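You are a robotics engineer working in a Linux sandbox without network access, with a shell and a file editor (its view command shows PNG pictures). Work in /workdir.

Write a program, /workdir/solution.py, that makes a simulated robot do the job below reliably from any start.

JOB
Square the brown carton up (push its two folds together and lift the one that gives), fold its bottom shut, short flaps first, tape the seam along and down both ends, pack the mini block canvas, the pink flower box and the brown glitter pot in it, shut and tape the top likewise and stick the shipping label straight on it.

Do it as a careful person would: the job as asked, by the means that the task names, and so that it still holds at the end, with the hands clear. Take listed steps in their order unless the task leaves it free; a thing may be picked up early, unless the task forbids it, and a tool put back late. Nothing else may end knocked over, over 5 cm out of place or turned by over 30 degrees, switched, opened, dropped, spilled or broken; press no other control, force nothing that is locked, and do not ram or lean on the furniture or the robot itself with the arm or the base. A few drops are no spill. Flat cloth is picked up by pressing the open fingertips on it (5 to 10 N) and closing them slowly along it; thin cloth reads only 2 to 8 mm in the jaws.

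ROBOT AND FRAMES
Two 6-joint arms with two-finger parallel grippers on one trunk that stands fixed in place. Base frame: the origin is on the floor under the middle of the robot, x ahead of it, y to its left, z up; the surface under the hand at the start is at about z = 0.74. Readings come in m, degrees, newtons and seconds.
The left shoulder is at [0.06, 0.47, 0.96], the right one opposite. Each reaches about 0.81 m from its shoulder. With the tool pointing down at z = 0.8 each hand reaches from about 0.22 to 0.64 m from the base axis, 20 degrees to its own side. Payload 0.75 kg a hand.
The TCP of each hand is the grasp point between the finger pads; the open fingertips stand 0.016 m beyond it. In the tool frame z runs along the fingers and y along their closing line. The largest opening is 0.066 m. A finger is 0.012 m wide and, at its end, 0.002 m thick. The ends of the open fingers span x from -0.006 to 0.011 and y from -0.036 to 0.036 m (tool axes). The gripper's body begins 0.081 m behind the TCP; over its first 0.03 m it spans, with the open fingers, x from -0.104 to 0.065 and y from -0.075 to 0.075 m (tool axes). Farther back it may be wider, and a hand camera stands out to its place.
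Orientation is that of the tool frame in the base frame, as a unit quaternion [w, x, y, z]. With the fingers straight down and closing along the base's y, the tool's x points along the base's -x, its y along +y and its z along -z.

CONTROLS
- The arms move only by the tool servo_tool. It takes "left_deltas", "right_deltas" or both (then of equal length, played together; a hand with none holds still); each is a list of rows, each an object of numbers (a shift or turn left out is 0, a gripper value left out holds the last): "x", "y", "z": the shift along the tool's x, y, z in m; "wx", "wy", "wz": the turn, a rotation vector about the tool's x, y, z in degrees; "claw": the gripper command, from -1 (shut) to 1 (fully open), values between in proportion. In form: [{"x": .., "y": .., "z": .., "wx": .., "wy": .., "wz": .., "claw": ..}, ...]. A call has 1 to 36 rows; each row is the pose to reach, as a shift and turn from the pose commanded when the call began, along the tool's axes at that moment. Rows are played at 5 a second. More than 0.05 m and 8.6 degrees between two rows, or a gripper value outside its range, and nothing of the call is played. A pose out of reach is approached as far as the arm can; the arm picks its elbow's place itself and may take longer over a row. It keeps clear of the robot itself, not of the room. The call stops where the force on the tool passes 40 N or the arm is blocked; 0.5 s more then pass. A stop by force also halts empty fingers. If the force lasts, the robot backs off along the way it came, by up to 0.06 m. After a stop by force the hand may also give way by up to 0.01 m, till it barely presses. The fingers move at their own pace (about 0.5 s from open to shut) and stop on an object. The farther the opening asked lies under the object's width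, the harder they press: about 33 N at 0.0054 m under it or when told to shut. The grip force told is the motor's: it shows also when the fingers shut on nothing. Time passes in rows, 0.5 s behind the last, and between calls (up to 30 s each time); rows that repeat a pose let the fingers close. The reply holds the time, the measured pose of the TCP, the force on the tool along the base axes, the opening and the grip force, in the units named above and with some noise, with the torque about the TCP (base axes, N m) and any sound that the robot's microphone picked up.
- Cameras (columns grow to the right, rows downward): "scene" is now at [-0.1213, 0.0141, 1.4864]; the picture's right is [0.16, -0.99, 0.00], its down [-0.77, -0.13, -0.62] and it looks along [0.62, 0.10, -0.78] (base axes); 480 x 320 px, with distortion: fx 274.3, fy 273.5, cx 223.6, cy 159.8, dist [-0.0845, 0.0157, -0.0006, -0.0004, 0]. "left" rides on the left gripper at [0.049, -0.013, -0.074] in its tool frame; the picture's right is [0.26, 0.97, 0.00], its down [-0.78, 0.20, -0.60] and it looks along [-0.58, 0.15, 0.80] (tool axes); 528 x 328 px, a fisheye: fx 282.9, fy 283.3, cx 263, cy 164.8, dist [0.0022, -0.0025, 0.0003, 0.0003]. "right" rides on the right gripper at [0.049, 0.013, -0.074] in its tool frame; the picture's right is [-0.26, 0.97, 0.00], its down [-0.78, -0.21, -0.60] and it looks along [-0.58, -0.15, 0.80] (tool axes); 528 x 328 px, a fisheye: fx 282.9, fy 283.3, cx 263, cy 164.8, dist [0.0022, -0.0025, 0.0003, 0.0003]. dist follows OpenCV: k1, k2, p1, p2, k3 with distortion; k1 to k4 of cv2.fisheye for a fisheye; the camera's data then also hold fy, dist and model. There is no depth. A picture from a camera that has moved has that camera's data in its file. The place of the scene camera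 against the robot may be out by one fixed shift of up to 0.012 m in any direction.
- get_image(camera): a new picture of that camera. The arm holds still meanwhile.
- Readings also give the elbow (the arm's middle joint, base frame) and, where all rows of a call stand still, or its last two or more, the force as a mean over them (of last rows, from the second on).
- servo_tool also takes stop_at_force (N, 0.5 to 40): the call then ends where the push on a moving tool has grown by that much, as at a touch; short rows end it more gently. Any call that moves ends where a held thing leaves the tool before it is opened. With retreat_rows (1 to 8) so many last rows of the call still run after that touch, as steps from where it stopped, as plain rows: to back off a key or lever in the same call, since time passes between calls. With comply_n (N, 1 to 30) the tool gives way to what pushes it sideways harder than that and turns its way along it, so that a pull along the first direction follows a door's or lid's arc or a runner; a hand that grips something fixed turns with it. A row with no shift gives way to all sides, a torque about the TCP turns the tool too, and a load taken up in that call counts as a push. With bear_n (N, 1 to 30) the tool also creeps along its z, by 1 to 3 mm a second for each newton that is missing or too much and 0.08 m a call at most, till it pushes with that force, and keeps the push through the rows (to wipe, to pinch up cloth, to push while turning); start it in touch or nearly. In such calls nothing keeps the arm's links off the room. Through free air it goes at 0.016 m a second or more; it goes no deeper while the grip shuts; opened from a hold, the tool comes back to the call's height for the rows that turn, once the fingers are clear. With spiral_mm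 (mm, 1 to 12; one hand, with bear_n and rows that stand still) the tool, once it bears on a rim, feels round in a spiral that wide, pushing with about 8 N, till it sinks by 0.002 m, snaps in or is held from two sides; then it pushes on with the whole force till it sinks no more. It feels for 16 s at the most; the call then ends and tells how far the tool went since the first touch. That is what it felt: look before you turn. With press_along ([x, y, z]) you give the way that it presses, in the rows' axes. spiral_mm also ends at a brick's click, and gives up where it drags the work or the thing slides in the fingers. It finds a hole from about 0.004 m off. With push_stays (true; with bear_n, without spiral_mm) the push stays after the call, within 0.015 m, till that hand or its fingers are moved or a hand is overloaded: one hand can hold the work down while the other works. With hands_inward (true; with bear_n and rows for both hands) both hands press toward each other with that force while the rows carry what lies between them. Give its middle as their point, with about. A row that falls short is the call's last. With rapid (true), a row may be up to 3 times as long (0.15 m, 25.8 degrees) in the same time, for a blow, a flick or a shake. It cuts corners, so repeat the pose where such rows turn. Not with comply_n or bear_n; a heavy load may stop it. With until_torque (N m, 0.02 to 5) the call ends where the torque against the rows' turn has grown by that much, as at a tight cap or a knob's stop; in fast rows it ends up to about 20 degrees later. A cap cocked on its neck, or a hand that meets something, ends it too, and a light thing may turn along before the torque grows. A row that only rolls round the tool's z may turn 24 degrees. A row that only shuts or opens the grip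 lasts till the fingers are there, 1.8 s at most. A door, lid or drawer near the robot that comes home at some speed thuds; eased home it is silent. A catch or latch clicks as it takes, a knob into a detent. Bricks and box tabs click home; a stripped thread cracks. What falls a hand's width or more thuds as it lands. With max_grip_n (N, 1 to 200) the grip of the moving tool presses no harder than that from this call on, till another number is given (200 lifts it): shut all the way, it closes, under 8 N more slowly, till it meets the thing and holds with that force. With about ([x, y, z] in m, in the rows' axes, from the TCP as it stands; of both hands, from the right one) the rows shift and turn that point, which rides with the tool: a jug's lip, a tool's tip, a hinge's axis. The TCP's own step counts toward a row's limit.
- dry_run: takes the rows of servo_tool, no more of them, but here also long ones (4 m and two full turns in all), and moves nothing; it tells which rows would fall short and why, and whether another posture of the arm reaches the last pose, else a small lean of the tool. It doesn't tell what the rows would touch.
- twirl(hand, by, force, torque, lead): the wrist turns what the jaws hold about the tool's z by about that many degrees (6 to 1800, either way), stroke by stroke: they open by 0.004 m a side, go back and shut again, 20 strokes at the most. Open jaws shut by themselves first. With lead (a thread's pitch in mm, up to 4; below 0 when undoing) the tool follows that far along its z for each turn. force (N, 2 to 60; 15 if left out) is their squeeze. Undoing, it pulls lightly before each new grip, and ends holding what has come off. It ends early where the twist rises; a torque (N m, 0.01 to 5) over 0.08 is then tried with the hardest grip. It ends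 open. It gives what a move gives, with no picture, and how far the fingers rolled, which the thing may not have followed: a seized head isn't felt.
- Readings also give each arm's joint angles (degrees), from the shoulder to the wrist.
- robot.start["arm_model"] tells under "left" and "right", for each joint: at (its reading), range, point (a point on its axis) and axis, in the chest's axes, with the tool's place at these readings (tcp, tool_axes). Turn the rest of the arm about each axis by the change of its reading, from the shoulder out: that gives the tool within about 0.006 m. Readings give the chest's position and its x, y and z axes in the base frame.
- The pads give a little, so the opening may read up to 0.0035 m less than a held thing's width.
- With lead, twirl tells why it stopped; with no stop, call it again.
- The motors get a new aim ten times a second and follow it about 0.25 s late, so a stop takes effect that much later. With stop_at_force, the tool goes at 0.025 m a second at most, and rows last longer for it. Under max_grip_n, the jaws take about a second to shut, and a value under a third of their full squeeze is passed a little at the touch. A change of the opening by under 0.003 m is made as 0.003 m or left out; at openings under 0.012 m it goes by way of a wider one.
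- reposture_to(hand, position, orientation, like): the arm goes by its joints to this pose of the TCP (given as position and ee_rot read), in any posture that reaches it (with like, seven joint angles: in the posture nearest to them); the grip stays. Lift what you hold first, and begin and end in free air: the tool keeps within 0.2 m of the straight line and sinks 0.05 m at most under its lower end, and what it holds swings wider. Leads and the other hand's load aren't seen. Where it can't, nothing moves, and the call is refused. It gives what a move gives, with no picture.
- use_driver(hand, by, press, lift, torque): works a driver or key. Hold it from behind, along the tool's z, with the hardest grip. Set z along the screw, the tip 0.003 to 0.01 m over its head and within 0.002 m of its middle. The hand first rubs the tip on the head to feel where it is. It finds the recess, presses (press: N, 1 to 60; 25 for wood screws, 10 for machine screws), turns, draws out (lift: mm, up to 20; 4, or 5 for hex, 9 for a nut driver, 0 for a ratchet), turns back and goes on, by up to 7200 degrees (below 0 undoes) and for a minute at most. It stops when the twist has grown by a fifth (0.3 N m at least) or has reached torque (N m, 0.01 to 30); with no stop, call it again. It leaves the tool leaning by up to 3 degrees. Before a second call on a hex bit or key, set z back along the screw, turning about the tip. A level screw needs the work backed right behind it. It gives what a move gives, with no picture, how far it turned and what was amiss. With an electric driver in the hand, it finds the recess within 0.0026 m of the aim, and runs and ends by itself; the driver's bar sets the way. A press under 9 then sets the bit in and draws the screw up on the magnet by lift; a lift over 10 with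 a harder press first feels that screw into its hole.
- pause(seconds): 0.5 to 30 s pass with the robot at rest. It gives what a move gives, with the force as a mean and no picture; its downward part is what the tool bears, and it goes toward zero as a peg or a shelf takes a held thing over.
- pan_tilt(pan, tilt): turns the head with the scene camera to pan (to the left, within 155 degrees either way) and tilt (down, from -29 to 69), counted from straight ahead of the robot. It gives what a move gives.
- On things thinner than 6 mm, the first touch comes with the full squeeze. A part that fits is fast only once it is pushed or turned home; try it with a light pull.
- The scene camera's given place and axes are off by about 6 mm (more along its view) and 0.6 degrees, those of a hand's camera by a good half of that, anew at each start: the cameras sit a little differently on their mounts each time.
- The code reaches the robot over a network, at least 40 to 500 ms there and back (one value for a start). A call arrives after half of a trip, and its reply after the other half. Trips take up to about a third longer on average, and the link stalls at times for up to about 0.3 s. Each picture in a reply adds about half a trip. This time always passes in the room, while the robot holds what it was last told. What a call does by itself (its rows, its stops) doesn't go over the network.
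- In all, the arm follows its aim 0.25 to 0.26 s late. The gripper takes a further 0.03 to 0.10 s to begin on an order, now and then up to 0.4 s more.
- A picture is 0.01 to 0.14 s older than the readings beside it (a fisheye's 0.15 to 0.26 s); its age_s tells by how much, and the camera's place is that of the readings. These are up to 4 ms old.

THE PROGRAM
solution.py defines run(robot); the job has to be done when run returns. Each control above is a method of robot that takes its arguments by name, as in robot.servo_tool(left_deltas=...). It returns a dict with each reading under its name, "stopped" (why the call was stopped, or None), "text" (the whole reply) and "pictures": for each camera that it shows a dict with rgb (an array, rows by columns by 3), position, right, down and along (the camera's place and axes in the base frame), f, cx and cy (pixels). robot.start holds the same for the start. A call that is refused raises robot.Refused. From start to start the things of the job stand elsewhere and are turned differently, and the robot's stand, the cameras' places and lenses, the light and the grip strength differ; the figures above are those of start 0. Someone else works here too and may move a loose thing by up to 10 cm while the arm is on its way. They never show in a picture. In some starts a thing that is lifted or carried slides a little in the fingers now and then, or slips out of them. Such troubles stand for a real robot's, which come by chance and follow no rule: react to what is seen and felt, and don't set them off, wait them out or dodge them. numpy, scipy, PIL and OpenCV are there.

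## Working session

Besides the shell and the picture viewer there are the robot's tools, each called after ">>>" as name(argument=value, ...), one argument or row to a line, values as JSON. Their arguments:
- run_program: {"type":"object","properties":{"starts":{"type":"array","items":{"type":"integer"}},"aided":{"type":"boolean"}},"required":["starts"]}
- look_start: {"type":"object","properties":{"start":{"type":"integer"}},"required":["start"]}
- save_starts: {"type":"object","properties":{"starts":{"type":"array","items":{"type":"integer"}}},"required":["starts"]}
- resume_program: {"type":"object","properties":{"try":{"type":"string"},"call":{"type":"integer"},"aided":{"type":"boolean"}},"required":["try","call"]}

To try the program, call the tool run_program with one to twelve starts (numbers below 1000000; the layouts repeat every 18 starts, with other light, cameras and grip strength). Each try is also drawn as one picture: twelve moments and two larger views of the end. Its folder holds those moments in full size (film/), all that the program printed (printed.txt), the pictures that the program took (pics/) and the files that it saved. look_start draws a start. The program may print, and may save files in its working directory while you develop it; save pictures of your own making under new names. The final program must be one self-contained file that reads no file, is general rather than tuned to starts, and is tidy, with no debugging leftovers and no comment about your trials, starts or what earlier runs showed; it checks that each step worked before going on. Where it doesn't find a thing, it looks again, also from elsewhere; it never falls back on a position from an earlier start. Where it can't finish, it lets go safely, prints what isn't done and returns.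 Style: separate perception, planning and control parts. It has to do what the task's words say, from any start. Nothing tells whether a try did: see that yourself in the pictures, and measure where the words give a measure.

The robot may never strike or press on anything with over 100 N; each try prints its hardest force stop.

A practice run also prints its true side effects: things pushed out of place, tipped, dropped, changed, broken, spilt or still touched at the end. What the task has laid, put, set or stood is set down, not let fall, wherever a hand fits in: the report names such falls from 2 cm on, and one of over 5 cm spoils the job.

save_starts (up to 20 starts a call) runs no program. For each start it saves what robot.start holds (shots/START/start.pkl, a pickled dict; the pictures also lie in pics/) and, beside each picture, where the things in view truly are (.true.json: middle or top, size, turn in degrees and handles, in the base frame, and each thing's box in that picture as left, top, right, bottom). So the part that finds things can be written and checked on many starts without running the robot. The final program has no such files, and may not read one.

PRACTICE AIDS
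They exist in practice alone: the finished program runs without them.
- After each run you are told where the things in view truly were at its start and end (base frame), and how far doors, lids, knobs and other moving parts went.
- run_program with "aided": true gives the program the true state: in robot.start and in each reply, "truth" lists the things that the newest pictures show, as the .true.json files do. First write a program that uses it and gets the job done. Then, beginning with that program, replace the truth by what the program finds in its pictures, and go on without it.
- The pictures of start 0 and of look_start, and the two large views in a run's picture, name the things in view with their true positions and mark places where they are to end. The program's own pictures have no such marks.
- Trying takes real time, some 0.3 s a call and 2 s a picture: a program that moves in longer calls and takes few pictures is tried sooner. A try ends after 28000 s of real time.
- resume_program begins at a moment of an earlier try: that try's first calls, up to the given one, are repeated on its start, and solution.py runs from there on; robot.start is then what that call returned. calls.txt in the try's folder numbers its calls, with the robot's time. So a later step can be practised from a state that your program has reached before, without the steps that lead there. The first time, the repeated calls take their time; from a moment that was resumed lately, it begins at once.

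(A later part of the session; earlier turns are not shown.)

```bash
cd /workdir && cat src/job.py
```

```text
# ======================================================================================
# The job
# ======================================================================================

# Where each hand's camera looks at the flat carton from, and how the hand is rolled, to show the errors of all joints.
CALIBRATION_EYES = {
    "right": [((0.27, -0.40, 1.03), 60), ((0.25, -0.32, 0.98), -60), ((0.24, -0.16, 0.99), 60), ((0.48, -0.21, 1.0), 30),
              ((0.45, -0.15, 1.04), -30), ((0.33, -0.25, 1.1), 0), ((0.42, -0.45, 0.98), 0), ((0.46, -0.45, 0.93), -60)],
    "left": [((0.32, 0.15, 0.99), -60), ((0.39, 0.09, 1.06), -60), ((0.23, 0.04, 1.0), -60), ((0.24, 0.01, 1.03), 60),
             ((0.34, 0.05, 1.0), 0), ((0.51, 0.10, 0.99), 30), ((0.42, 0.10, 0.95), -30), ((0.30, 0.10, 1.12), 90)]}
MIDDLE = vec(0.48, -0.15, TABLE)
TRIES = 5


def moved(old, new):
    """By how much a thing's place has changed, with a degree counted as a millimetre."""
    return max(apart(old.p, new.p), abs(wrap(new.yaw - old.yaw)) / 1000)


class Worker:
    """Looks for things, and takes the hands along plans."""

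    def __init__(self, robot):
        self.bot = Bot(robot)
        self.planner = Planner(self.bot.arms)
        self.table, self.head, self.things = {}, np.zeros(6), {}

    @property
    def carton(self):
        return self.things[CARTON]

    def note(self, name, thing):
        self.things[name] = thing
        self.planner.things[name] = thing.blocks()
        return thing

    def shot(self, camera):
        view = self.bot.picture(camera)
        return Shot(view.moved(self.head) if camera == "scene" else view.on_arm(self.bot.arms[camera]), self.table[camera])

    def spot(self, name, shot, span=0.12, turn=24):
        """The thing if the shot shows it, else None."""
        thing, score = locate(shot, self.things[name], span, turn)
        return self.note(name, thing) if score > 0.3 else None

    def find(self, name, span=0.12, turn=24):
        """Looks for a thing with the head, then with the hands out of the way, then with the hands' cameras."""
        if self.spot(name, self.shot("scene"), span, turn):
            return self.things[name]
        self.park()
        if self.spot(name, self.shot("scene"), max(span, 0.3), 90):
            return self.things[name]
        for hand, x in itertools.product(HANDS, (0.3, 0.45)):
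            pose = looking(hand, vec(x, 0.3 * SIDE[hand] - 0.1, 1.12), at_height(self.things[name].p, TABLE))
            if hand in self.table and self.planner.worth([leg(**{hand: pose})]) > 0:
                self.go(hand, [pose])
                found = self.spot(name, self.shot(hand), 0.25, 90)
                self.park(hand)
                if found:
                    return found
        raise Trouble(f"the {name} is nowhere to be seen")

    def sure(self, thing, rival):
        """How far the head's picture shows a thing rather than its rival."""
        return favours(self.shot("scene"), thing, rival)

    def recognise(self, *cartons):
        """Looks which of these the carton is like now."""
        shot = self.shot("scene")
        self.note(CARTON, max((locate(shot, carton, 0.12, 24) for carton in cartons), key=lambda found: found[1])[0])

    def back_off(self, hand, *offsets):
        """Shifts a hand as far as it reaches."""
        with contextlib.suppress(Trouble):
            self.bot.shift(hand, *offsets, step=0.015)

    def let_go(self):
        """Takes the empty hands off whatever they touch, and parks them."""
        hands = [hand for hand in HANDS if not len(self.planner.load[hand])]
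        for hand in hands:
            if self.planner.clearance(hand, [self.bot.posture(hand)], OPEN) < 0.015:
                back = -self.bot.aim(hand).R[:, 2] * 0.03
                self.back_off(hand, back + Z * 0.005, back + Z * 0.06)
        self.park(*hands)

    def go(self, hand, poses):
        """Takes the hand round all things to the first of the poses, in a posture that suits the others too."""
        bot, planner = self.bot, self.planner
        end, gap = planner.track(hand, poses, bot.posture(hand)).joints[0], poses[0].gap
        other = planner.body(OTHER[hand], bot.posture(OTHER[hand]), OPEN)
        for _ in range(5):
            why = bot.travel(hand, planner.route(hand, bot.posture(hand), end, OPEN if gap is None else gap, other), gap)
            if not why and np.abs(bot.readings(hand) + bot.arms[hand].offset - end).max() < 8:
                return
            bot.resync(hand)
            if not bot.now["stopped"] and planner.clearance(hand, [bot.posture(hand), end], OPEN) > 0.06:
                with contextlib.suppress(Trouble):
                    bot.swing_to(hand, end)
        raise Trouble(f"the {hand} hand does not get to {np.round(poses[0].p, 2)}")

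    def park(self, *hands):
        for hand in hands or HANDS:
            if np.linalg.norm(self.bot.aim(hand).p - HOME[hand].p) > 0.01:
                self.go(hand, [HOME[hand]])

    def approach(self, plan):
        for hand, poses in joined(plan).items():
            self.go(hand, poses)

    def follow(self, plan, lenient=False):
        """Takes the hands through the legs of a plan; if lenient, also when something springs out of the fingers."""
        for ways, pace in plan:
            why = self.bot.move(**ways, **pace, lenient=lenient)
            if why:
                raise Trouble(f"a hand was stopped ({why})")

    def choose(self, options, make, ignore=()):
        """The plan for the best of the options."""
        value, arguments = self.planner.best(options, make, ignore)
        if value < -0.5:
            raise Trouble("the hands have no room or no reach for it")
        return arguments

    def begin(self, name, make):
        """Brings the hands to the start of the plan make(thing), and returns the plan once the thing is still there."""
        thing = self.find(name)
        for _ in range(4):
            plan = make(thing)
            self.approach(plan)
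            old, thing = thing, self.find(name)
            if moved(old, thing) < 0.012:
                return make(thing)
        raise Trouble(f"the {name} keeps moving")


class Job(Worker):
    """The steps of the job; each ends with a check that it has worked."""

    def __init__(self, robot):
        super().__init__(robot)
        self.slip = self.gun_home = self.taken = None
        self.failures, self.has_label = 0, False

    def attempt(self, step, *arguments):
        """Does a step, and again after a failure, from hands that are empty and clear."""
        for self.failures in range(TRIES):
            try:
                return step(*arguments)
            except Trouble as trouble:
                last = trouble
                self.recover()
        raise last

    def recover(self):
        for action in (self.withdraw_gun, self.put_item_back, self.let_go, self.put_gun_back, self.park):
            with contextlib.suppress(Trouble):
                action()

    def look_round(self):
        """Finds the things on the table, and how the arms and the cameras are off."""
        self.bot.call("pan_tilt", pan=-10, tilt=48)
        self.planner.things["unseen"] = [Block.spanning((0.62, -1, 0), (1, 1, 1.0)), Block.spanning((0, -1, 0), (1, 1, 0.84))]
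        self.park()
        self.table["scene"] = table_colour([self.bot.picture("scene")])
        self.things = {CARTON: Flat(MIDDLE, 90), GUN: Gun.lying(MIDDLE - Y * 0.33, 0),
                       LABEL: Label(at_height(MIDDLE + Y * 0.3, Label.FED), 0), LEAFLET: Leaflet(MIDDLE + X * 0.18, 0)}
        self.things.update({name: Item(MIDDLE + Y * 0.25, 0, name) for name in ITEMS})
        self.spot(LEAFLET, self.shot("scene"), 0.22, 32)
        self.calibrate()
        shot = self.shot("scene")
        self.spot(LEAFLET, shot)
        for name in (GUN, LABEL) + ITEMS:
            if not self.spot(name, shot, 0.3, 90 if name in ITEMS else 60):
                self.find(name, 0.4, 90)
        del self.planner.things["unseen"]

    def calibrate(self):
        for _ in range(3):
            flat, views = self.find(CARTON, 0.26, 60), {hand: [] for hand in HANDS}
            for hand, eyes in CALIBRATION_EYES.items():
                for eye, roll in eyes:
                    pose = looking(hand, vec(*eye), flat.p, roll)
                    if self.planner.worth([leg(**{hand: pose})], ("unseen",)) > 0:
                        self.go(hand, [pose])
                        views[hand].append(self.bot.picture(hand))
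                self.park(hand)
                self.table[hand] = table_colour(views[hand])
            scene = Shot(self.bot.picture("scene"), self.table["scene"])
            if moved(flat, self.find(CARTON)) < 0.005:
                arms, head, fit = calibrate(flat, scene, {hand: [Shot(v, self.table[hand]) for v in views[hand]] for hand in HANDS})
                if fit > 0.55:
                    self.bot.arms.update(arms)
                    self.head = head
                    return
        raise Trouble("the cameras' pictures do not agree")

    def make_room(self):
        """Moves items that are in the way, and slides the flat carton to where both hands get at its folds."""
        for _ in range(6):
            flat = self.find(CARTON)
            by, blocking = clearing(self.planner, flat, [self.find(name, turn=90) for name in ITEMS])
            if blocking:
                self.move_item("left", max(blocking, key=lambda name: self.things[name].p[1]), OUT_OF_THE_WAY)
            elif np.linalg.norm(by) > 0.012:
                self.drag_carton(flat.nudged((*by[:2], 0)))
            else:
                return

    def drag_carton(self, goal):
        def make(carton, lean):
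            return dragging(carton, goal, lean)

        lean, = self.choose([(lean / 100, lean) for lean in (0, 6, 12)], lambda lean: make(self.carton, lean), (CARTON, "table"))
        self.follow(self.begin(CARTON, lambda carton: make(carton, lean))[1:])
        self.note(CARTON, goal)
        self.park()
        self.find(CARTON)

    def take_item(self, hand, name, how_for):
        """Grips an item; how_for(item) tells how, and that is returned."""
        for _ in range(4):
            old = self.find(name, turn=90)
            how = how_for(old)
            self.approach(picking(hand, old, *how))
            item = self.spot(name, self.shot(hand), 0.035, 12)
            if item and moved(old, item) < 0.02:
                self.follow(picking(hand, item, *how)[1:])
                self.bot.grip(hand, 0.0, 7, 8)
                if self.holds(hand, item):
                    grasp = grasp_of(item, *how)._replace(gap=None)
                    self.taken = hand, item, grasp
                    self.planner.load[hand] = (corners(item.blocks()[0]) - grasp.p) @ grasp.R
                    del self.planner.things[name]
                    return how
                self.release(hand)
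            self.park(hand)
        raise Trouble(f"the {hand} hand gets no hold of the {name}")

    def holds(self, hand, item):
        return abs(self.bot.gap(hand) + 0.002 - item.size[1]) < 0.007

    def release(self, hand, rise=0.07):
        self.taken, self.planner.load[hand] = None, np.zeros((0, 3))
        self.bot.grip(hand, OPEN, 4)
        self.bot.shift(hand, Z * rise, step=0.018)

    def put_item_back(self):
        """If a hand was stopped with an item, sets that down where it was taken."""
        if self.taken:
            hand, item, grasp = self.taken
            if self.bot.gap(hand) > 0.02:
                self.go(hand, [shifted(grasp, Z * 0.048)])
                self.follow([leg(**{hand: grasp}, step=0.012, hold=2)])
            self.note(item.name, item)
            self.release(hand)

    def move_item(self, hand, name, places):
        goals = []

        def how_for(item):
            value, (goal, *how) = moving(self.planner, hand, item, places)
            if value < -0.5:
                raise Trouble(f"the {hand} hand has no room or no reach for the {name}")
            goals.append(goal)
            return how

        how = self.take_item(hand, name, how_for)
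        self.follow(carrying(hand, self.things[name], goals[-1], *how))
        self.note(name, goals[-1])
        self.release(hand)
        self.park(hand)

    def square(self):
        """Squares the carton up, from flat or from where a try has left it."""
        flat = isinstance(self.carton, Flat)
        if flat:
            self.make_room()
        elif apart(self.carton.fold, SQUARING_GOAL) > 0.04:
            self.drag_carton(Carton.opened(SQUARING_GOAL, 90, self.carton.angle))
        options = [(abs(spot) * 3 + k / 10, spot, SQUARING_GOAL + by)
                   for spot in (0, 0.02, -0.02, 0.035, -0.035) for k, by in enumerate((ZERO, Y * 0.015, -X * 0.015))]
        spot, goal = self.choose(options, lambda *how: squaring(self.carton, *how), ("table", CARTON))
        plan = self.begin(CARTON, lambda carton: squaring(carton, spot, goal))
        carton = self.carton
        try:
            self.follow(plan[:1])
            lifts = [self.feel_table(hand, plan[1].ways[hand][0]) if flat else 0.0 for hand in HANDS]
            plan = squaring(carton, spot, goal, lifts, min(19 + 3 * self.failures, 26))
            self.follow(plan[2 if flat else 1:5])
            if flat and self.sure(Carton.opened(carton.fold, carton.yaw, 30), tilted(carton, 12)) < 0:
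                self.follow(plan[3:4] + plan[1:2])
                raise Trouble("the right fold does not give")
            self.note(CARTON, Carton.opened(goal, 90, 88))
            self.follow(plan[5:])
        finally:
            self.let_go()
            self.recognise(carton, *(Carton.opened(goal, 90, angle) for angle in range(13, 90, 12)))
        if self.carton.angle < 76:
            raise Trouble("the carton does not stay square")

    def feel_table(self, hand, pose):
        """How much higher than reckoned the table is for a hand that should just touch it in this pose."""
        self.follow([leg(**{hand: shifted(pose, Z * 0.01)}, step=0.012, hold=2)])
        force = self.bot.now[hand + "_ft_force"][2]
        for z in np.arange(0.006, -0.012, -0.002):
            self.follow([leg(**{hand: shifted(pose, Z * z)}, hold=1)])
            rise = self.bot.now[hand + "_ft_force"][2] - max(force, 3)
            if rise > 7:
                return max(self.bot.where(hand).p[2] - pose.p[2], z + rise / 4500)
        raise Trouble(f"the {hand} hand does not feel the table")

    def shift_carton(self, up):
        """Lifts the carton by its ends and sets it down in a good place, with that side up.

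        If the hands cannot turn it over from where it is, they only bring it to a better place.
        """
        carton = self.find(CARTON)
        value, (goal, *how) = best_hug(self.planner, carton, up)
        if value < 0 and up != carton.up and apart(carton.p, goal.p) > 0.04:
            if carton.up in ("top", "bottom"):
                return self.shift_carton(carton.up)
            return self.drag_carton(Carton.resting(goal.p + X * 0.015, 92, carton.up, carton.angle, carton.flaps))
        if value < -0.5:
            raise Trouble("the hands have no room or no reach to lift the carton")
        plan = self.begin(CARTON, lambda carton: hugging(carton, goal, *how))
        try:
            self.follow(plan)
            self.note(CARTON, goal)
        finally:
            self.let_go()
            self.recognise(goal, carton._replace(angle=90))

    def turn_up(self, up):
        for _ in range(5):
            if self.carton.up != up:
                self.shift_carton(NEXT_UP[self.carton.up])
        if self.carton.up != up:
            raise Trouble("the carton does not turn over")

    def straighten(self, make):
        """Moves the carton to a better place if the hands do not reach all of the plan make(carton)."""
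        if self.planner.worth(make(self.find(CARTON)), None) < 0.2:
            self.shift_carton(self.carton.up)

    def fold_short_flaps(self):
        self.straighten(lambda carton: folding_short(carton) + folding_long(carton))
        self.follow(self.begin(CARTON, folding_short), lenient=True)
        self.note(CARTON, self.carton.folded("short", 75))
        self.park("left")
        for side in (-1, 1):
            plan = self.begin(CARTON, lambda carton: creasing(carton, side))
            self.follow(plan[1:-1], lenient=True)
            pinched = self.bot.now["right_finger_force"] > 1
            self.follow(plan[-1:], lenient=True)
            if not pinched:
                raise Trouble("a short flap is not folded in")
        self.note(CARTON, self.carton.folded("short", 95))

    def fold_long_flaps(self):
        self.follow(self.begin(CARTON, folding_long)[1:], lenient=True)
        self.note(CARTON, self.carton.folded("long", 48))
        self.park()
        carton = self.find(CARTON)
        if self.sure(carton, carton.folded("long", 0)) < 0:
            self.note(CARTON, carton.folded("long", 0))
            raise Trouble("the long flaps are not folded in")

    def hold_shut(self):
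        self.follow(self.begin(CARTON, pressing_shut))
        if self.bot.where("left").p[2] - self.bot.aim("left").p[2] > 0.01:
            raise Trouble("the long flaps do not go down")
        self.note(CARTON, self.carton.folded("long", 90))

    def carry_gun(self, slip):
        """Takes note of how the gun has slipped in the right hand, or with None that it has left it."""
        self.slip = slip
        if slip is None:
            self.bot.bear("right")
            self.planner.load["right"] = np.zeros((0, 3))
        else:
            held = Gun.held(*slip)
            self.bot.bear("right", Gun.WEIGHT, held.at(Gun.CENTRE), held.at(Gun.ROLLER))
            self.planner.load["right"] = np.vstack([block.points(0.03) for block in held.blocks()])
            self.planner.things.pop(GUN, None)

    def look_at_gun(self):
        """Looks how the gun lies in the hand, and tells whether it can be worked with."""
        self.carry_gun(gun_slip(self.shot("scene"), self.bot.where("right"), self.slip))
        return self.slip[1] < 8

    def take_gun(self):
        for _ in range(5):
            old = self.find(GUN, turn=60)
            self.approach(taking_gun(old))
            gun = self.spot(GUN, self.shot("right"), 0.035, 12)
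            if gun and moved(old, gun) < 0.02:
                self.gun_home = self.gun_home or gun
                self.follow(taking_gun(gun)[1:])
                self.bot.grip("right", 0.0, 4)
                self.carry_gun(np.zeros(3))
                if not self.bot.shift("right", Z * 0.035, step=0.012, hold=1) and self.look_at_gun() and self.slip[0] < 0.008:
                    return
                self.lay_gun(gun)
            self.park("right")
        raise Trouble("the right hand gets no hold of the tape gun")

    def lay_gun(self, place):
        if self.bot.gap("right") > 0.01:
            self.approach(laying_down(place, *self.slip))
            self.look_at_gun()
            plan = laying_down(place, *self.slip)
            self.follow(plan[:2])
            self.carry_gun(None)
            self.follow(plan[2:], lenient=True)
            self.note(GUN, place)
        self.carry_gun(None)
        self.note(GUN, self.things[GUN])
        self.bot.grip("right", 0.053, 3)
        self.back_off("right", Z * 0.1)

    def withdraw_gun(self):
        """If the hand was stopped with the gun at the carton, takes the gun off it."""
        if self.slip is not None:
            aim, carton = self.bot.aim("right"), self.carton
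            roller = Gun.held(*self.slip).placed(aim.p, aim.R).at(Gun.ROLLER)
            if carton.blocks()[0].distance(roller[None])[0] < 0.04:
                below = max(0.0, carton.p[2] + LID - roller[2])
                out = carton.along * np.copysign(0.03 if below else 0.0, carton.along @ (roller - carton.p))
                self.back_off("right", out, out + Z * (below + 0.05))

    def put_gun_back(self):
        """Lays the gun where it lay; while the carton has yet to be turned over, no nearer to it than leaves room for that."""
        if self.slip is None:
            return
        aside = np.clip(self.gun_home.p[1] + 0.5, 0, 0.08) if self.carton.up == "bottom" else 0.0
        place = self.gun_home.nudged((0, -aside, 0))
        for _ in range(3):
            if self.slip is not None:
                self.lay_gun(place)
            self.park("right")
            gun = self.find(GUN, turn=60)
            if apart(gun.p, place.p) < 0.03 and abs(wrap(gun.yaw - place.yaw)) < 18:
                return
            self.take_gun()
        raise Trouble("the tape gun is not back in its place")

    def roll(self, places, step=0.006):
        """Takes the gun's roller through places; returns what was heard meanwhile."""
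        self.bot.listen()
        self.follow([leg(right=[rolling(self.carton, Gun.held(*self.slip), *place) for place in places], step=step, turn=4, hold=2)])
        return self.bot.listen()

    def lay_tape(self):
        """Rolls tape up the right end, along the seam and down the left end, while the left hand holds the carton."""
        self.find(CARTON, 0.04, 8)
        self.approach(taping(self.carton, Gun.held(*self.slip)))
        self.roll(TAPE_WAY["come"], 0.015)
        if not self.look_at_gun():
            raise Trouble("the tape gun has slipped in the hand")
        self.roll(TAPE_WAY["touch"])
        self.roll(TAPE_WAY["climb"])
        self.bot.shift("left", Z * 0.03, step=0.01)
        self.follow([leg(left=holding_corner(self.carton, 0.03))])
        self.roll(TAPE_WAY["cross"])
        self.look_at_gun()
        self.follow([leg(left=[holding_corner(self.carton, 0), holding_corner(self.carton, 0, 16)], step=0.008, hold=2)])
        self.roll(TAPE_WAY["round"])
        cut = any("snap" in self.roll(places) for places in [TAPE_WAY["descend"]] + [[place] for place in TAPE_WAY["cut"]])
        if "snap" not in self.roll(TAPE_WAY["leave"], 0.015) and not cut:
            raise Trouble("the tape is not cut")
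        self.back_off("left", Z * 0.025 + self.carton.along * 0.02)
        self.park("left")

    def is_taped(self):
        """Whether the flaps stay shut, and tape shows all along the seam and on both ends."""
        carton, across = self.find(CARTON), np.cross(self.carton.along, Z)
        shot = self.shot("scene")
        found = [taped(shot, np.array([carton.at(s, 0, LID) for s in np.linspace(-0.1, 0.1, 11)]), across)]
        for hand in HANDS:
            options = [(abs(far - 0.14) + abs(high - 0.06), far, high) for far in (0.14, 0.11, 0.17) for high in (0.06, 0.1, 0.14)]
            self.approach(at_tails(carton, hand, *self.choose(options, lambda *how: at_tails(carton, hand, *how))))
            tail = np.array([carton.at(SIDE[hand] * END, 0, LID - z) for z in np.arange(0.012, 0.08, 0.006)])
            found.append(taped(self.shot(hand), tail, across))
            self.park(hand)
        return found[0].min() > 0.2 and min(found[1][:5].min(), found[2][:5].min()) > 0.2

    def tape(self):
        self.straighten(sealing)
        self.hold_shut()
        self.take_gun()
        self.lay_tape()
        self.put_gun_back()
        if not self.is_taped():
            raise Trouble("the tape is not all on")

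    def is_packed(self, name):
        """Whether the right hand's camera sees an item in the carton."""
        carton = self.find(CARTON)
        self.go("right", [stowing(carton, self.things[name])[0].ways["right"][0]._replace(gap=OPEN)])
        shown = area_inside(self.shot("right"), carton, self.things[name].colour)
        self.park("right")
        return shown > 0.0008

    def pack(self, name):
        """The left hand passes an item on by way of the table, and the right one sets it into the carton."""
        if self.failures and self.is_packed(name):
            self.planner.things.pop(name, None)
            return
        for other in ITEMS:
            if other != name and other in self.planner.things and nearness(self.find(other, turn=90).blocks(), RELAY_ROOM) < 0:
                self.move_item("left", other, OUT_OF_THE_WAY)
        self.move_item("left", name, relays(self.planner, self.things[name]))
        self.take_item("right", name, lambda item: (15 - item.yaw if item.round else 180 * round((15 - item.yaw) / 180), STOWING_LEAN))
        start = self.bot.aim("right")
        self.follow([leg(right=shifted(start, Z * 0.04), step=0.012),
                     leg(right=start._replace(p=at_height(start.p, self.carton.p[2] + LEGS + 0.06)))])
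        plan = stowing(self.find(CARTON), self.things[name])
        self.follow(plan)
        self.release("right", (plan[0].ways["right"][0].p - self.bot.aim("right").p)[2])
        if not self.is_packed(name):
            raise Trouble(f"the {name} is not seen in the carton")

    def take_label(self):
        self.straighten(lambda carton: labelling(label_on(carton)))
        plan = self.begin(LABEL, taking_label)
        self.follow(plan[1:3])
        self.bot.grip("left", 0.0, 4)
        self.follow(plan[3:], lenient=True)
        if locate(self.shot("scene"), self.things[LABEL], 0.02, 8)[1] > 0.3:
            raise Trouble("the label is still on its feeder")
        self.has_label = True

    def stick_label(self):
        if self.has_label:
            plan = self.begin(CARTON, lambda carton: labelling(label_on(carton)))
            self.has_label = False
            self.follow(plan, lenient=True)
        self.park()
        carton = self.find(CARTON)
        self.note(LABEL, label_on(carton))
        label = self.spot(LABEL, self.shot("scene"), 0.04, 20)
        if not label or abs(wrap(label.yaw - carton.yaw)) > 6:
            raise Trouble("the label is not seen straight on the carton")

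    def steps(self):
        """Each step: what it is called, its method and its arguments."""
        def shutting(end):
            return [(f"fold the short {end} flaps", self.fold_short_flaps), (f"fold the long {end} flaps", self.fold_long_flaps),
                    (f"tape the {end}", self.tape)]

        return [("find the things", self.look_round), ("square the carton up", self.square),
                ("stand it bottom up", self.turn_up, "bottom"), *shutting("bottom"), ("turn it over", self.turn_up, "top"),
                *((f"pack the {name}", self.pack, name) for name in ITEMS), *shutting("top"),
                ("take the label", self.take_label), ("stick the label on", self.stick_label)]


def run(robot):
    job = Job(robot)
    steps = job.steps()
    for k, (_, *step) in enumerate(steps):
        try:
            job.attempt(*step)
        except Trouble as trouble:
            print(f"Stopped, because {trouble}. Not done: " + ", ".join(words for words, *_ in steps[k:]) + ".")
            return
    print("The job is done.")
```

```bash
cd /workdir && cat src/bot.py src/route.py
```

```text
# ======================================================================================
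# Control
# ======================================================================================

class Bot:
    """Moves the hands through true poses in the base frame, making up for the give, sag and friction of the joints."""
    GIVE = vec(0.8, 0.29, 0.3, 1.0, 1.3, 5.4)  # degrees for each N m
    SAG = vec(0, 0.156, 0.12, 0.6, 0.45, 0)
    FRICTION = vec(0.17, 0.08, 0.33, 0.15, 0.17, 0.12)  # degrees
    LOADED_FRICTION = vec(0, 0.1, 0, 0, 0, 0)

    def __init__(self, robot):
        self.robot = robot
        self.now = dict(robot.start)
        self.plain = {hand: Arm(hand) for hand in HANDS}  # the arms as the robot takes them to be
        self.arms = dict(self.plain)
        self.heard = ""
        self.command, self.goal, self.slide, self.push, self.burden = {}, {}, {}, {}, {}
        for hand in HANDS:
            self.bear(hand)
            self.resync(hand)

    def bear(self, hand, weight=0.0, centre=ZERO, contact=ZERO):
        """Tells what the hand holds: its weight, its centre and the point that pushes (tool axes)."""
        self.burden[hand] = weight, centre, contact

    def readings(self, hand):
        """The joint readings, made finer by the reading of the tool's pose."""
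        near = vec(*self.now[hand + "_joint angles"])[[0, 1, 3, 4, 5, 6]]
        w, x, y, z = self.now[hand + "_ee_rot"]
        q = self.plain[hand].ik(vec(*self.now[hand + "_position"]), Rotation.from_quat([x, y, z, w]).as_matrix(), near)
        return q if np.abs(q - near).max() < 0.5 else near

    def where(self, hand):
        return Pose(*self.arms[hand].fk(self.readings(hand) + self.arms[hand].offset))

    def posture(self, hand):
        """The true joint angles that the arm aims at."""
        return self.goal[hand] + self.arms[hand].offset

    def aim(self, hand):
        return Pose(*self.arms[hand].fk(self.posture(hand)), None, self.push[hand])

    def gap(self, hand):
        return self.now[hand + "_finger_gap"]

    def listen(self):
        """What was heard since the last time of asking."""
        heard, self.heard = self.heard, ""
        return heard

    def resync(self, hand):
        """Works out the commanded joint angles from the readings and the load on the motors."""
        arm, q = self.arms[hand], self.readings(hand)
        _, _, points, axes = arm.chain(q)
        load = np.r_[np.cross(axes, points[3] - points)[:3] @ self.now[hand + "_ft_force"],
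                     axes[3:] @ self.now[hand + "_ft_torque"]]
        self.command[hand] = q - self.GIVE * load - self.SAG * arm.weight(q)
        self.goal[hand], self.slide[hand], self.push[hand] = q, np.zeros(6), ZERO

    def commands(self, hand, rows):
        """For each row: the joint command, its goal, the way that the joints slide and the push."""
        arm, last, slide, out = self.arms[hand], self.goal[hand], self.slide[hand], []
        held, centre, contact = self.burden[hand]
        for q, _, push in rows:
            q = q - arm.offset
            p, R, points, axes = arm.chain(q)
            effort = np.cross(axes, p + R @ contact - points) @ push + np.cross(axes, p + R @ centre - points) @ Z * held
            weight = arm.weight(q)
            slide, last = np.clip(slide + (q - last) / 0.2, -1, 1), q
            friction = slide * (self.FRICTION + self.LOADED_FRICTION * abs(weight))
            out.append((q - self.SAG * weight + self.GIVE * effort + friction, q, slide, push))
        return out

    def call(self, name, **arguments):
        try:
            reply = getattr(self.robot, name)(**arguments)
        except self.robot.Refused as refusal:
            raise Trouble(f"the robot refused {name}: {refusal}") from refusal
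        self.heard += "".join(line for line in reply["text"].splitlines() if line.startswith("heard"))
        self.now.update(reply)

    def picture(self, camera):
        self.call("get_image", camera=camera)
        return View(self.now["pictures"][camera], self.readings(camera) if camera in HANDS else None)

    @staticmethod
    def delta(origin, pose, gap):
        values = np.r_[origin[1].T @ (pose[0] - origin[0]), np.degrees(rotvec(origin[1].T @ pose[1]))]
        row = dict(zip(("x", "y", "z", "wx", "wy", "wz"), map(float, values)))
        return row if gap is None else dict(row, claw=float(np.clip(2 * gap / OPEN - 1, -1, 1)))

    def play(self, rows, lenient=False, **options):
        """rows: for each hand a list of (true joint angles, gap, push). Returns why it stopped, or None.

        If lenient, it goes on when something springs out of the fingers.
        """
        commands = {hand: self.commands(hand, r) for hand, r in rows.items()}
        poses = {hand: [self.plain[hand].fk(c[0]) for c in commands[hand]] for hand in rows}
        total, i, escapes = max(map(len, rows.values())), 0, 0
        while i < total:
            origin = {hand: self.plain[hand].fk(self.command[hand]) for hand in rows}
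            deltas, served, j = {hand: [] for hand in rows}, [], i
            while j < total and len(served) < 30:
                if j > i and any(angle_between(origin[hand][1], poses[hand][j][1]) > 115 for hand in rows):
                    break
                legs = {hand: (poses[hand][j - 1] if j > i else origin[hand], poses[hand][j]) for hand in rows}
                n = max(pieces(a, b, 0.049, 8.4) for a, b in legs.values())
                for hand, (a, b) in legs.items():
                    deltas[hand] += [self.delta(origin[hand], between(a, b, (k + 1) / n), rows[hand][j][1]) for k in range(n)]
                served += [j] * n
                j += 1
            self.call("servo_tool", **{hand + "_deltas": d for hand, d in deltas.items()}, **options)
            why = self.now["stopped"] or ("a row fell short" if "out of reach" in self.now["text"] else None)
            if why:
                for hand in HANDS if self.now["stopped"] else rows:
                    self.resync(hand)
                escape = re.search(r"row (\d+).*left the tool", why)
                if not (lenient and escape and escapes < 12):
                    return why
                i, escapes = min(served[int(escape[1]) - 1] + 1, total - 1), escapes + 1
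                continue
            for hand in rows:
                self.command[hand], self.goal[hand], self.slide[hand], self.push[hand] = commands[hand][j - 1]
            i = j
        return None

    def move(self, step=0.027, turn=6.0, hold=0, lenient=False, **ways):
        """ways: for each hand a pose or a list of poses, joined by straight lines; the hands keep in step."""
        ways = {hand: [self.aim(hand)] + (way if isinstance(way, list) else [way]) for hand, way in ways.items()}
        rows = {hand: [] for hand in ways}
        last = {hand: self.posture(hand) for hand in ways}
        for k in range(1, max(map(len, ways.values()))):
            n = max(max(pieces(w[k - 1], w[k], step, turn), math.ceil(np.linalg.norm(w[k].push - w[k - 1].push) / 3))
                    for w in ways.values())
            t, dt = 0.0, 1 / n
            while t < 1 - 1e-6:
                u = min(t + dt, 1.0)
                q = {hand: self.arms[hand].ik(*between(w[k - 1], w[k], u), last[hand]) for hand, w in ways.items()}
                if max(np.abs(q[hand] - last[hand]).max() for hand in ways) > 10 and dt > 0.1 / n:
                    dt /= 2
                    continue
                for hand, w in ways.items():
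                    if self.arms[hand].margin(q[hand]) < min(-2, self.arms[hand].margin(last[hand]) - 0.1):
                        raise Trouble(f"the {hand} hand does not reach {np.round(w[k].p, 2)}")
                    rows[hand].append((q[hand], w[k].gap, w[k - 1].push * (1 - u) + w[k].push * u))
                last, t, dt = q, u, min(2 * dt, 1 / n)
        return self.play({hand: r + r[-1:] * hold for hand, r in rows.items()}, lenient)

    def shift(self, hand, *offsets, **pace):
        return self.move(**{hand: [shifted(self.aim(hand), by) for by in offsets]}, **pace)

    def grip(self, hand, gap, rows=3, force=200):
        return self.play({hand: [(self.posture(hand), gap, self.push[hand])] * rows}, max_grip_n=force)

    def travel(self, hand, stops, gap, pace=1.0, hold=2):
        """Goes by the joints through the given postures."""
        stops = [self.posture(hand)] + list(stops)
        rows = []
        for start, end in zip(stops, stops[1:]):
            line = joint_line(start, end)
            poses = [self.arms[hand].fk(q) for q in line]
            cost = [max(0.01, np.linalg.norm(b[0] - a[0]) / 0.04, np.abs(dq).max() / 8, angle_between(a[1], b[1]) / 7.5)
                    for a, b, dq in zip(poses, poses[1:], np.diff(line, axis=0))]
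            spent = np.r_[0, np.cumsum(cost)] / pace
            for mark in np.linspace(0, spent[-1], math.ceil(spent[-1]) + 1)[1:]:
                rows.append((vec(*(np.interp(mark, spent, angles) for angles in line.T)), gap, ZERO))
        why = self.play({hand: rows + rows[-1:] * hold})
        miss = self.readings(hand) - self.goal[hand]
        if not why and np.abs(miss).max() < 3:  # in free air a miss shows that the command is not quite the one reckoned
            self.command[hand] = self.command[hand] + 0.3 * miss
        return why

    def swing_to(self, hand, q):
        """Has the robot itself take the arm to a posture, for where rows cannot lead it."""
        read = q - self.arms[hand].offset
        p, R = self.plain[hand].fk(read)
        x, y, z, w = Rotation.from_matrix(R).as_quat()
        self.call("reposture_to", hand=hand, position=p.tolist(), orientation=[w, x, y, z],
                  like=np.insert(read, 2, 0).tolist())
        self.resync(hand)
# ======================================================================================
# Planning: reach, clearance and routes
# ======================================================================================

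PALM = np.vstack([Block.spanning(low, high).points(0.026) for low, high in (
    ((-0.023, -0.075, -0.10), (0.023, 0.075, -0.075)),  # rail
    ((0.038, -0.025, -0.095), (0.063, 0.025, -0.072)),  # camera
    ((-0.12, -0.026, -0.14), (-0.065, 0.026, -0.095)),  # bracket
    ((-0.04, -0.026, -0.2), (0.02, 0.026, -0.125)))])  # body
FINGER = np.array([(0.0065, 0.001, 0.015), (-0.003, 0.001, 0.015), (0.002, 0.008, 0.0), (0.002, 0.014, -0.018),
                   (0.014, 0.004, -0.018), (-0.015, 0.004, -0.018), (0, 0.023, -0.04), (0.03, 0.01, -0.055),
                   (-0.031, 0.01, -0.058), (0, 0.038, -0.057)])
HOME = {"left": Pose(vec(0.30, 0.30, 1.0), tool(-25, 20)), "right": Pose(vec(0.32, -0.50, 1.02), tool(0, 20))}

# The joint angles along a way, how far they stay inside their ranges (degrees) and how far the arm stays off things (m).
Track = namedtuple("Track", "joints margin clearance")

# A plan is a list of legs: for each hand that moves its poses, which the hands pass in step; and how fast.
Leg = namedtuple("Leg", "ways pace")


def leg(left=None, right=None, **pace):
    return Leg({hand: way if isinstance(way, list) else [way] for hand, way in zip(HANDS, (left, right)) if way}, pace)


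def both(way_of, **pace):
    return leg(way_of("left"), way_of("right"), **pace)


def joined(plan):
    ways = {hand: [pose for part in plan for pose in part.ways.get(hand, [])] for hand in HANDS}
    return {hand: poses for hand, poses in ways.items() if poses}


def looking(hand, eye, target, roll=0.0):
    """The pose in which the hand's camera is at eye and has the target just beyond the fingertips."""
    d = unit(target - eye)
    sight = unit(vec(-0.42, 0.14 * SIDE[hand], 0.9))
    R = tool(bearing(d), math.degrees(math.acos(-d[2])), roll) @ rot(np.cross(sight, Z), math.degrees(math.acos(sight[2])))
    return tip_at(eye, R, (0.049, -0.013 * SIDE[hand], -0.074), OPEN)


def joint_line(start, end, count=41):
    """A line between two postures on which the forearm rolls only while the wrist is bent."""
    t = np.linspace(0, 1, count)
    line = start + (end - start) * t[:, None]
    if np.abs(line[:, 4]).max() < 20 and abs(end[3] - start[3]) > 10:
        line[:, 4] += np.copysign(25, line[count // 2, 4]) * np.sin(np.pi * t)
    rolled = np.cumsum(np.clip(np.abs(line[:, 4]) - 6, 0.01, 20) * (t > 0))
    lag = (rolled / rolled[-1] - t) * (end[3] - start[3])
    line[:, 3] += lag
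    line[:, 5] = np.clip(line[:, 5] - lag, -172, 172)
    line[[0, -1]] = start, end
    return line


class Planner:
    """Knows what stands where, and judges ways for the hands by their reach and their clearance."""

    def __init__(self, arms):
        self.arms = arms
        self.load = {hand: np.zeros((0, 3)) for hand in HANDS}
        self.things = {"table": [Block.spanning((0, -2, 0), (2, 2, TABLE))],
                       "platform": [Block.spanning((-1, -2, 0), (0.2, 2, 0.83))]}

    def blocks(self, ignore=()):
        return [block for name, blocks in self.things.items() if name not in ignore for block in blocks]

    def room(self, points, ignore=()):
        return min(block.distance(points).min() for block in self.blocks(ignore))

    def body(self, hand, q, gap):
        """Points of the hand, its load and the forearm, and how thick they are there."""
        p, R, joints, _ = self.arms[hand].chain(q)
        finger = FINGER + Y * gap / 2
        points = p + np.vstack([PALM, finger, finger * (1, -1, 1), self.load[hand]]) @ R.T
        forearm = np.linspace(joints[3], joints[2], 8)
        return np.vstack([points, forearm]), np.r_[np.zeros(len(points)), np.full(8, 0.035)]

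    def clearance(self, hand, line, gaps, ignore=(), other=None):
        """How near the arm comes to things, and to the other arm if its body is given, along a line of postures."""
        bodies = [self.body(hand, q, gap) for q, gap in zip(line, np.broadcast_to(gaps, len(line)))]
        points, thick = np.vstack([b[0] for b in bodies]), np.concatenate([b[1] for b in bodies])
        least = min((block.distance(points) - thick).min() for block in self.blocks(ignore))
        if other is not None:
            least = min(least, (cdist(points, other[0]) - thick[:, None] - other[1]).min() - 0.012)
        return least

    def track(self, hand, poses, now=None, ignore=None):
        """The better posture for passing through the poses; things are minded, but for the ignored, if any are named."""
        arm, tracks = self.arms[hand], []
        gap, places, gaps = OPEN, [], []
        for a, b in zip(poses[:1] + poses, poses):
            gap, n = gap if b.gap is None else b.gap, pieces(a, b, 0.02, 5)
            places += [between(a, b, (k + 1) / n) for k in range(n)]
            gaps += [gap] * n
        first = arm.ik(*places[0])
        for q in (first, arm.flipped(first)):
            line, margin = [], 1e3
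            for place in places:
                last, q = q, arm.ik(*place, q)
                margin = min(margin, arm.margin(q), 45 - np.abs(q - last).max())
                line.append(q)
            tracks.append(Track(line, margin, 1.0))
        best = max(tracks, key=lambda t: min(t.margin, 12) - 0.03 * abs(t.joints[0][3])
                   - (0 if now is None else 0.01 * np.abs(t.joints[0] - now).max()))
        if ignore is None or best.margin < 0:
            return best
        return best._replace(clearance=self.clearance(hand, best.joints, gaps, ignore))

    def worth(self, plan, ignore=(), floor=-np.inf):
        """1 for a plan with room to spare; below 0 for one that is out of reach or runs into something."""
        value = 1.0
        for hand, poses in joined(plan).items():
            track = self.track(hand, poses, ignore=ignore)
            value = min(value, (track.margin - 2) / 10, (track.margin - 2) / 3, track.clearance / 0.012)
            if value <= floor:
                break
        return value

    def best(self, options, make, ignore=()):
        """Of the options (cost, arguments for make), the one whose plan is worth most: its worth and its arguments."""
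        chosen, top = None, -np.inf
        for cost, *arguments in sorted(options, key=lambda option: option[0]):
            if 1 - cost <= top + 0.05:
                break
            value = self.worth(make(*arguments), ignore, top + cost)
            if value - cost > top:
                chosen, top = (value, arguments), value - cost
        return chosen

    def route(self, hand, start, end, gap, other):
        """Postures to pass on the way between two others, so as to keep off things and off the other arm."""
        arm = self.arms[hand]

        def beside(q):
            p, R = arm.fk(q)
            near = [arm.ik(p + by, R, q) for by in (Z * 0.07, Z * 0.04 - R[:, 2] * 0.08, Z * 0.15, Z * 0.12 - R[:, 2] * 0.12)]
            return [[]] + [[v] for v in near if arm.margin(v) > 3 and np.abs(v - q).max() < 70]

        def leg(a, b):
            key = a.tobytes() + b.tobytes()
            if key not in known:
                known[key] = self.clearance(hand, joint_line(a, b, 21), gap, other=other)
            return known[key]

        known, chosen, top = {}, None, -np.inf
        home = arm.ik(*HOME[hand][:2])
        high = arm.ik(HOME[hand].p + Z * 0.12, HOME[hand].R)
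        wanted = min(0.025, self.clearance(hand, [start, end], gap, other=other) - 0.002)
        for middle, first, last in itertools.product(([], [home], [high]), beside(start), beside(end)):
            stops = [start] + first + middle + last + [end]
            least = np.inf
            for a, b in zip(stops, stops[1:]):
                least = min(least, leg(a, b))
                if least <= top:
                    break
            if least > top:
                chosen, top = stops[1:], least
            if top >= wanted:
                break
        return chosen
```

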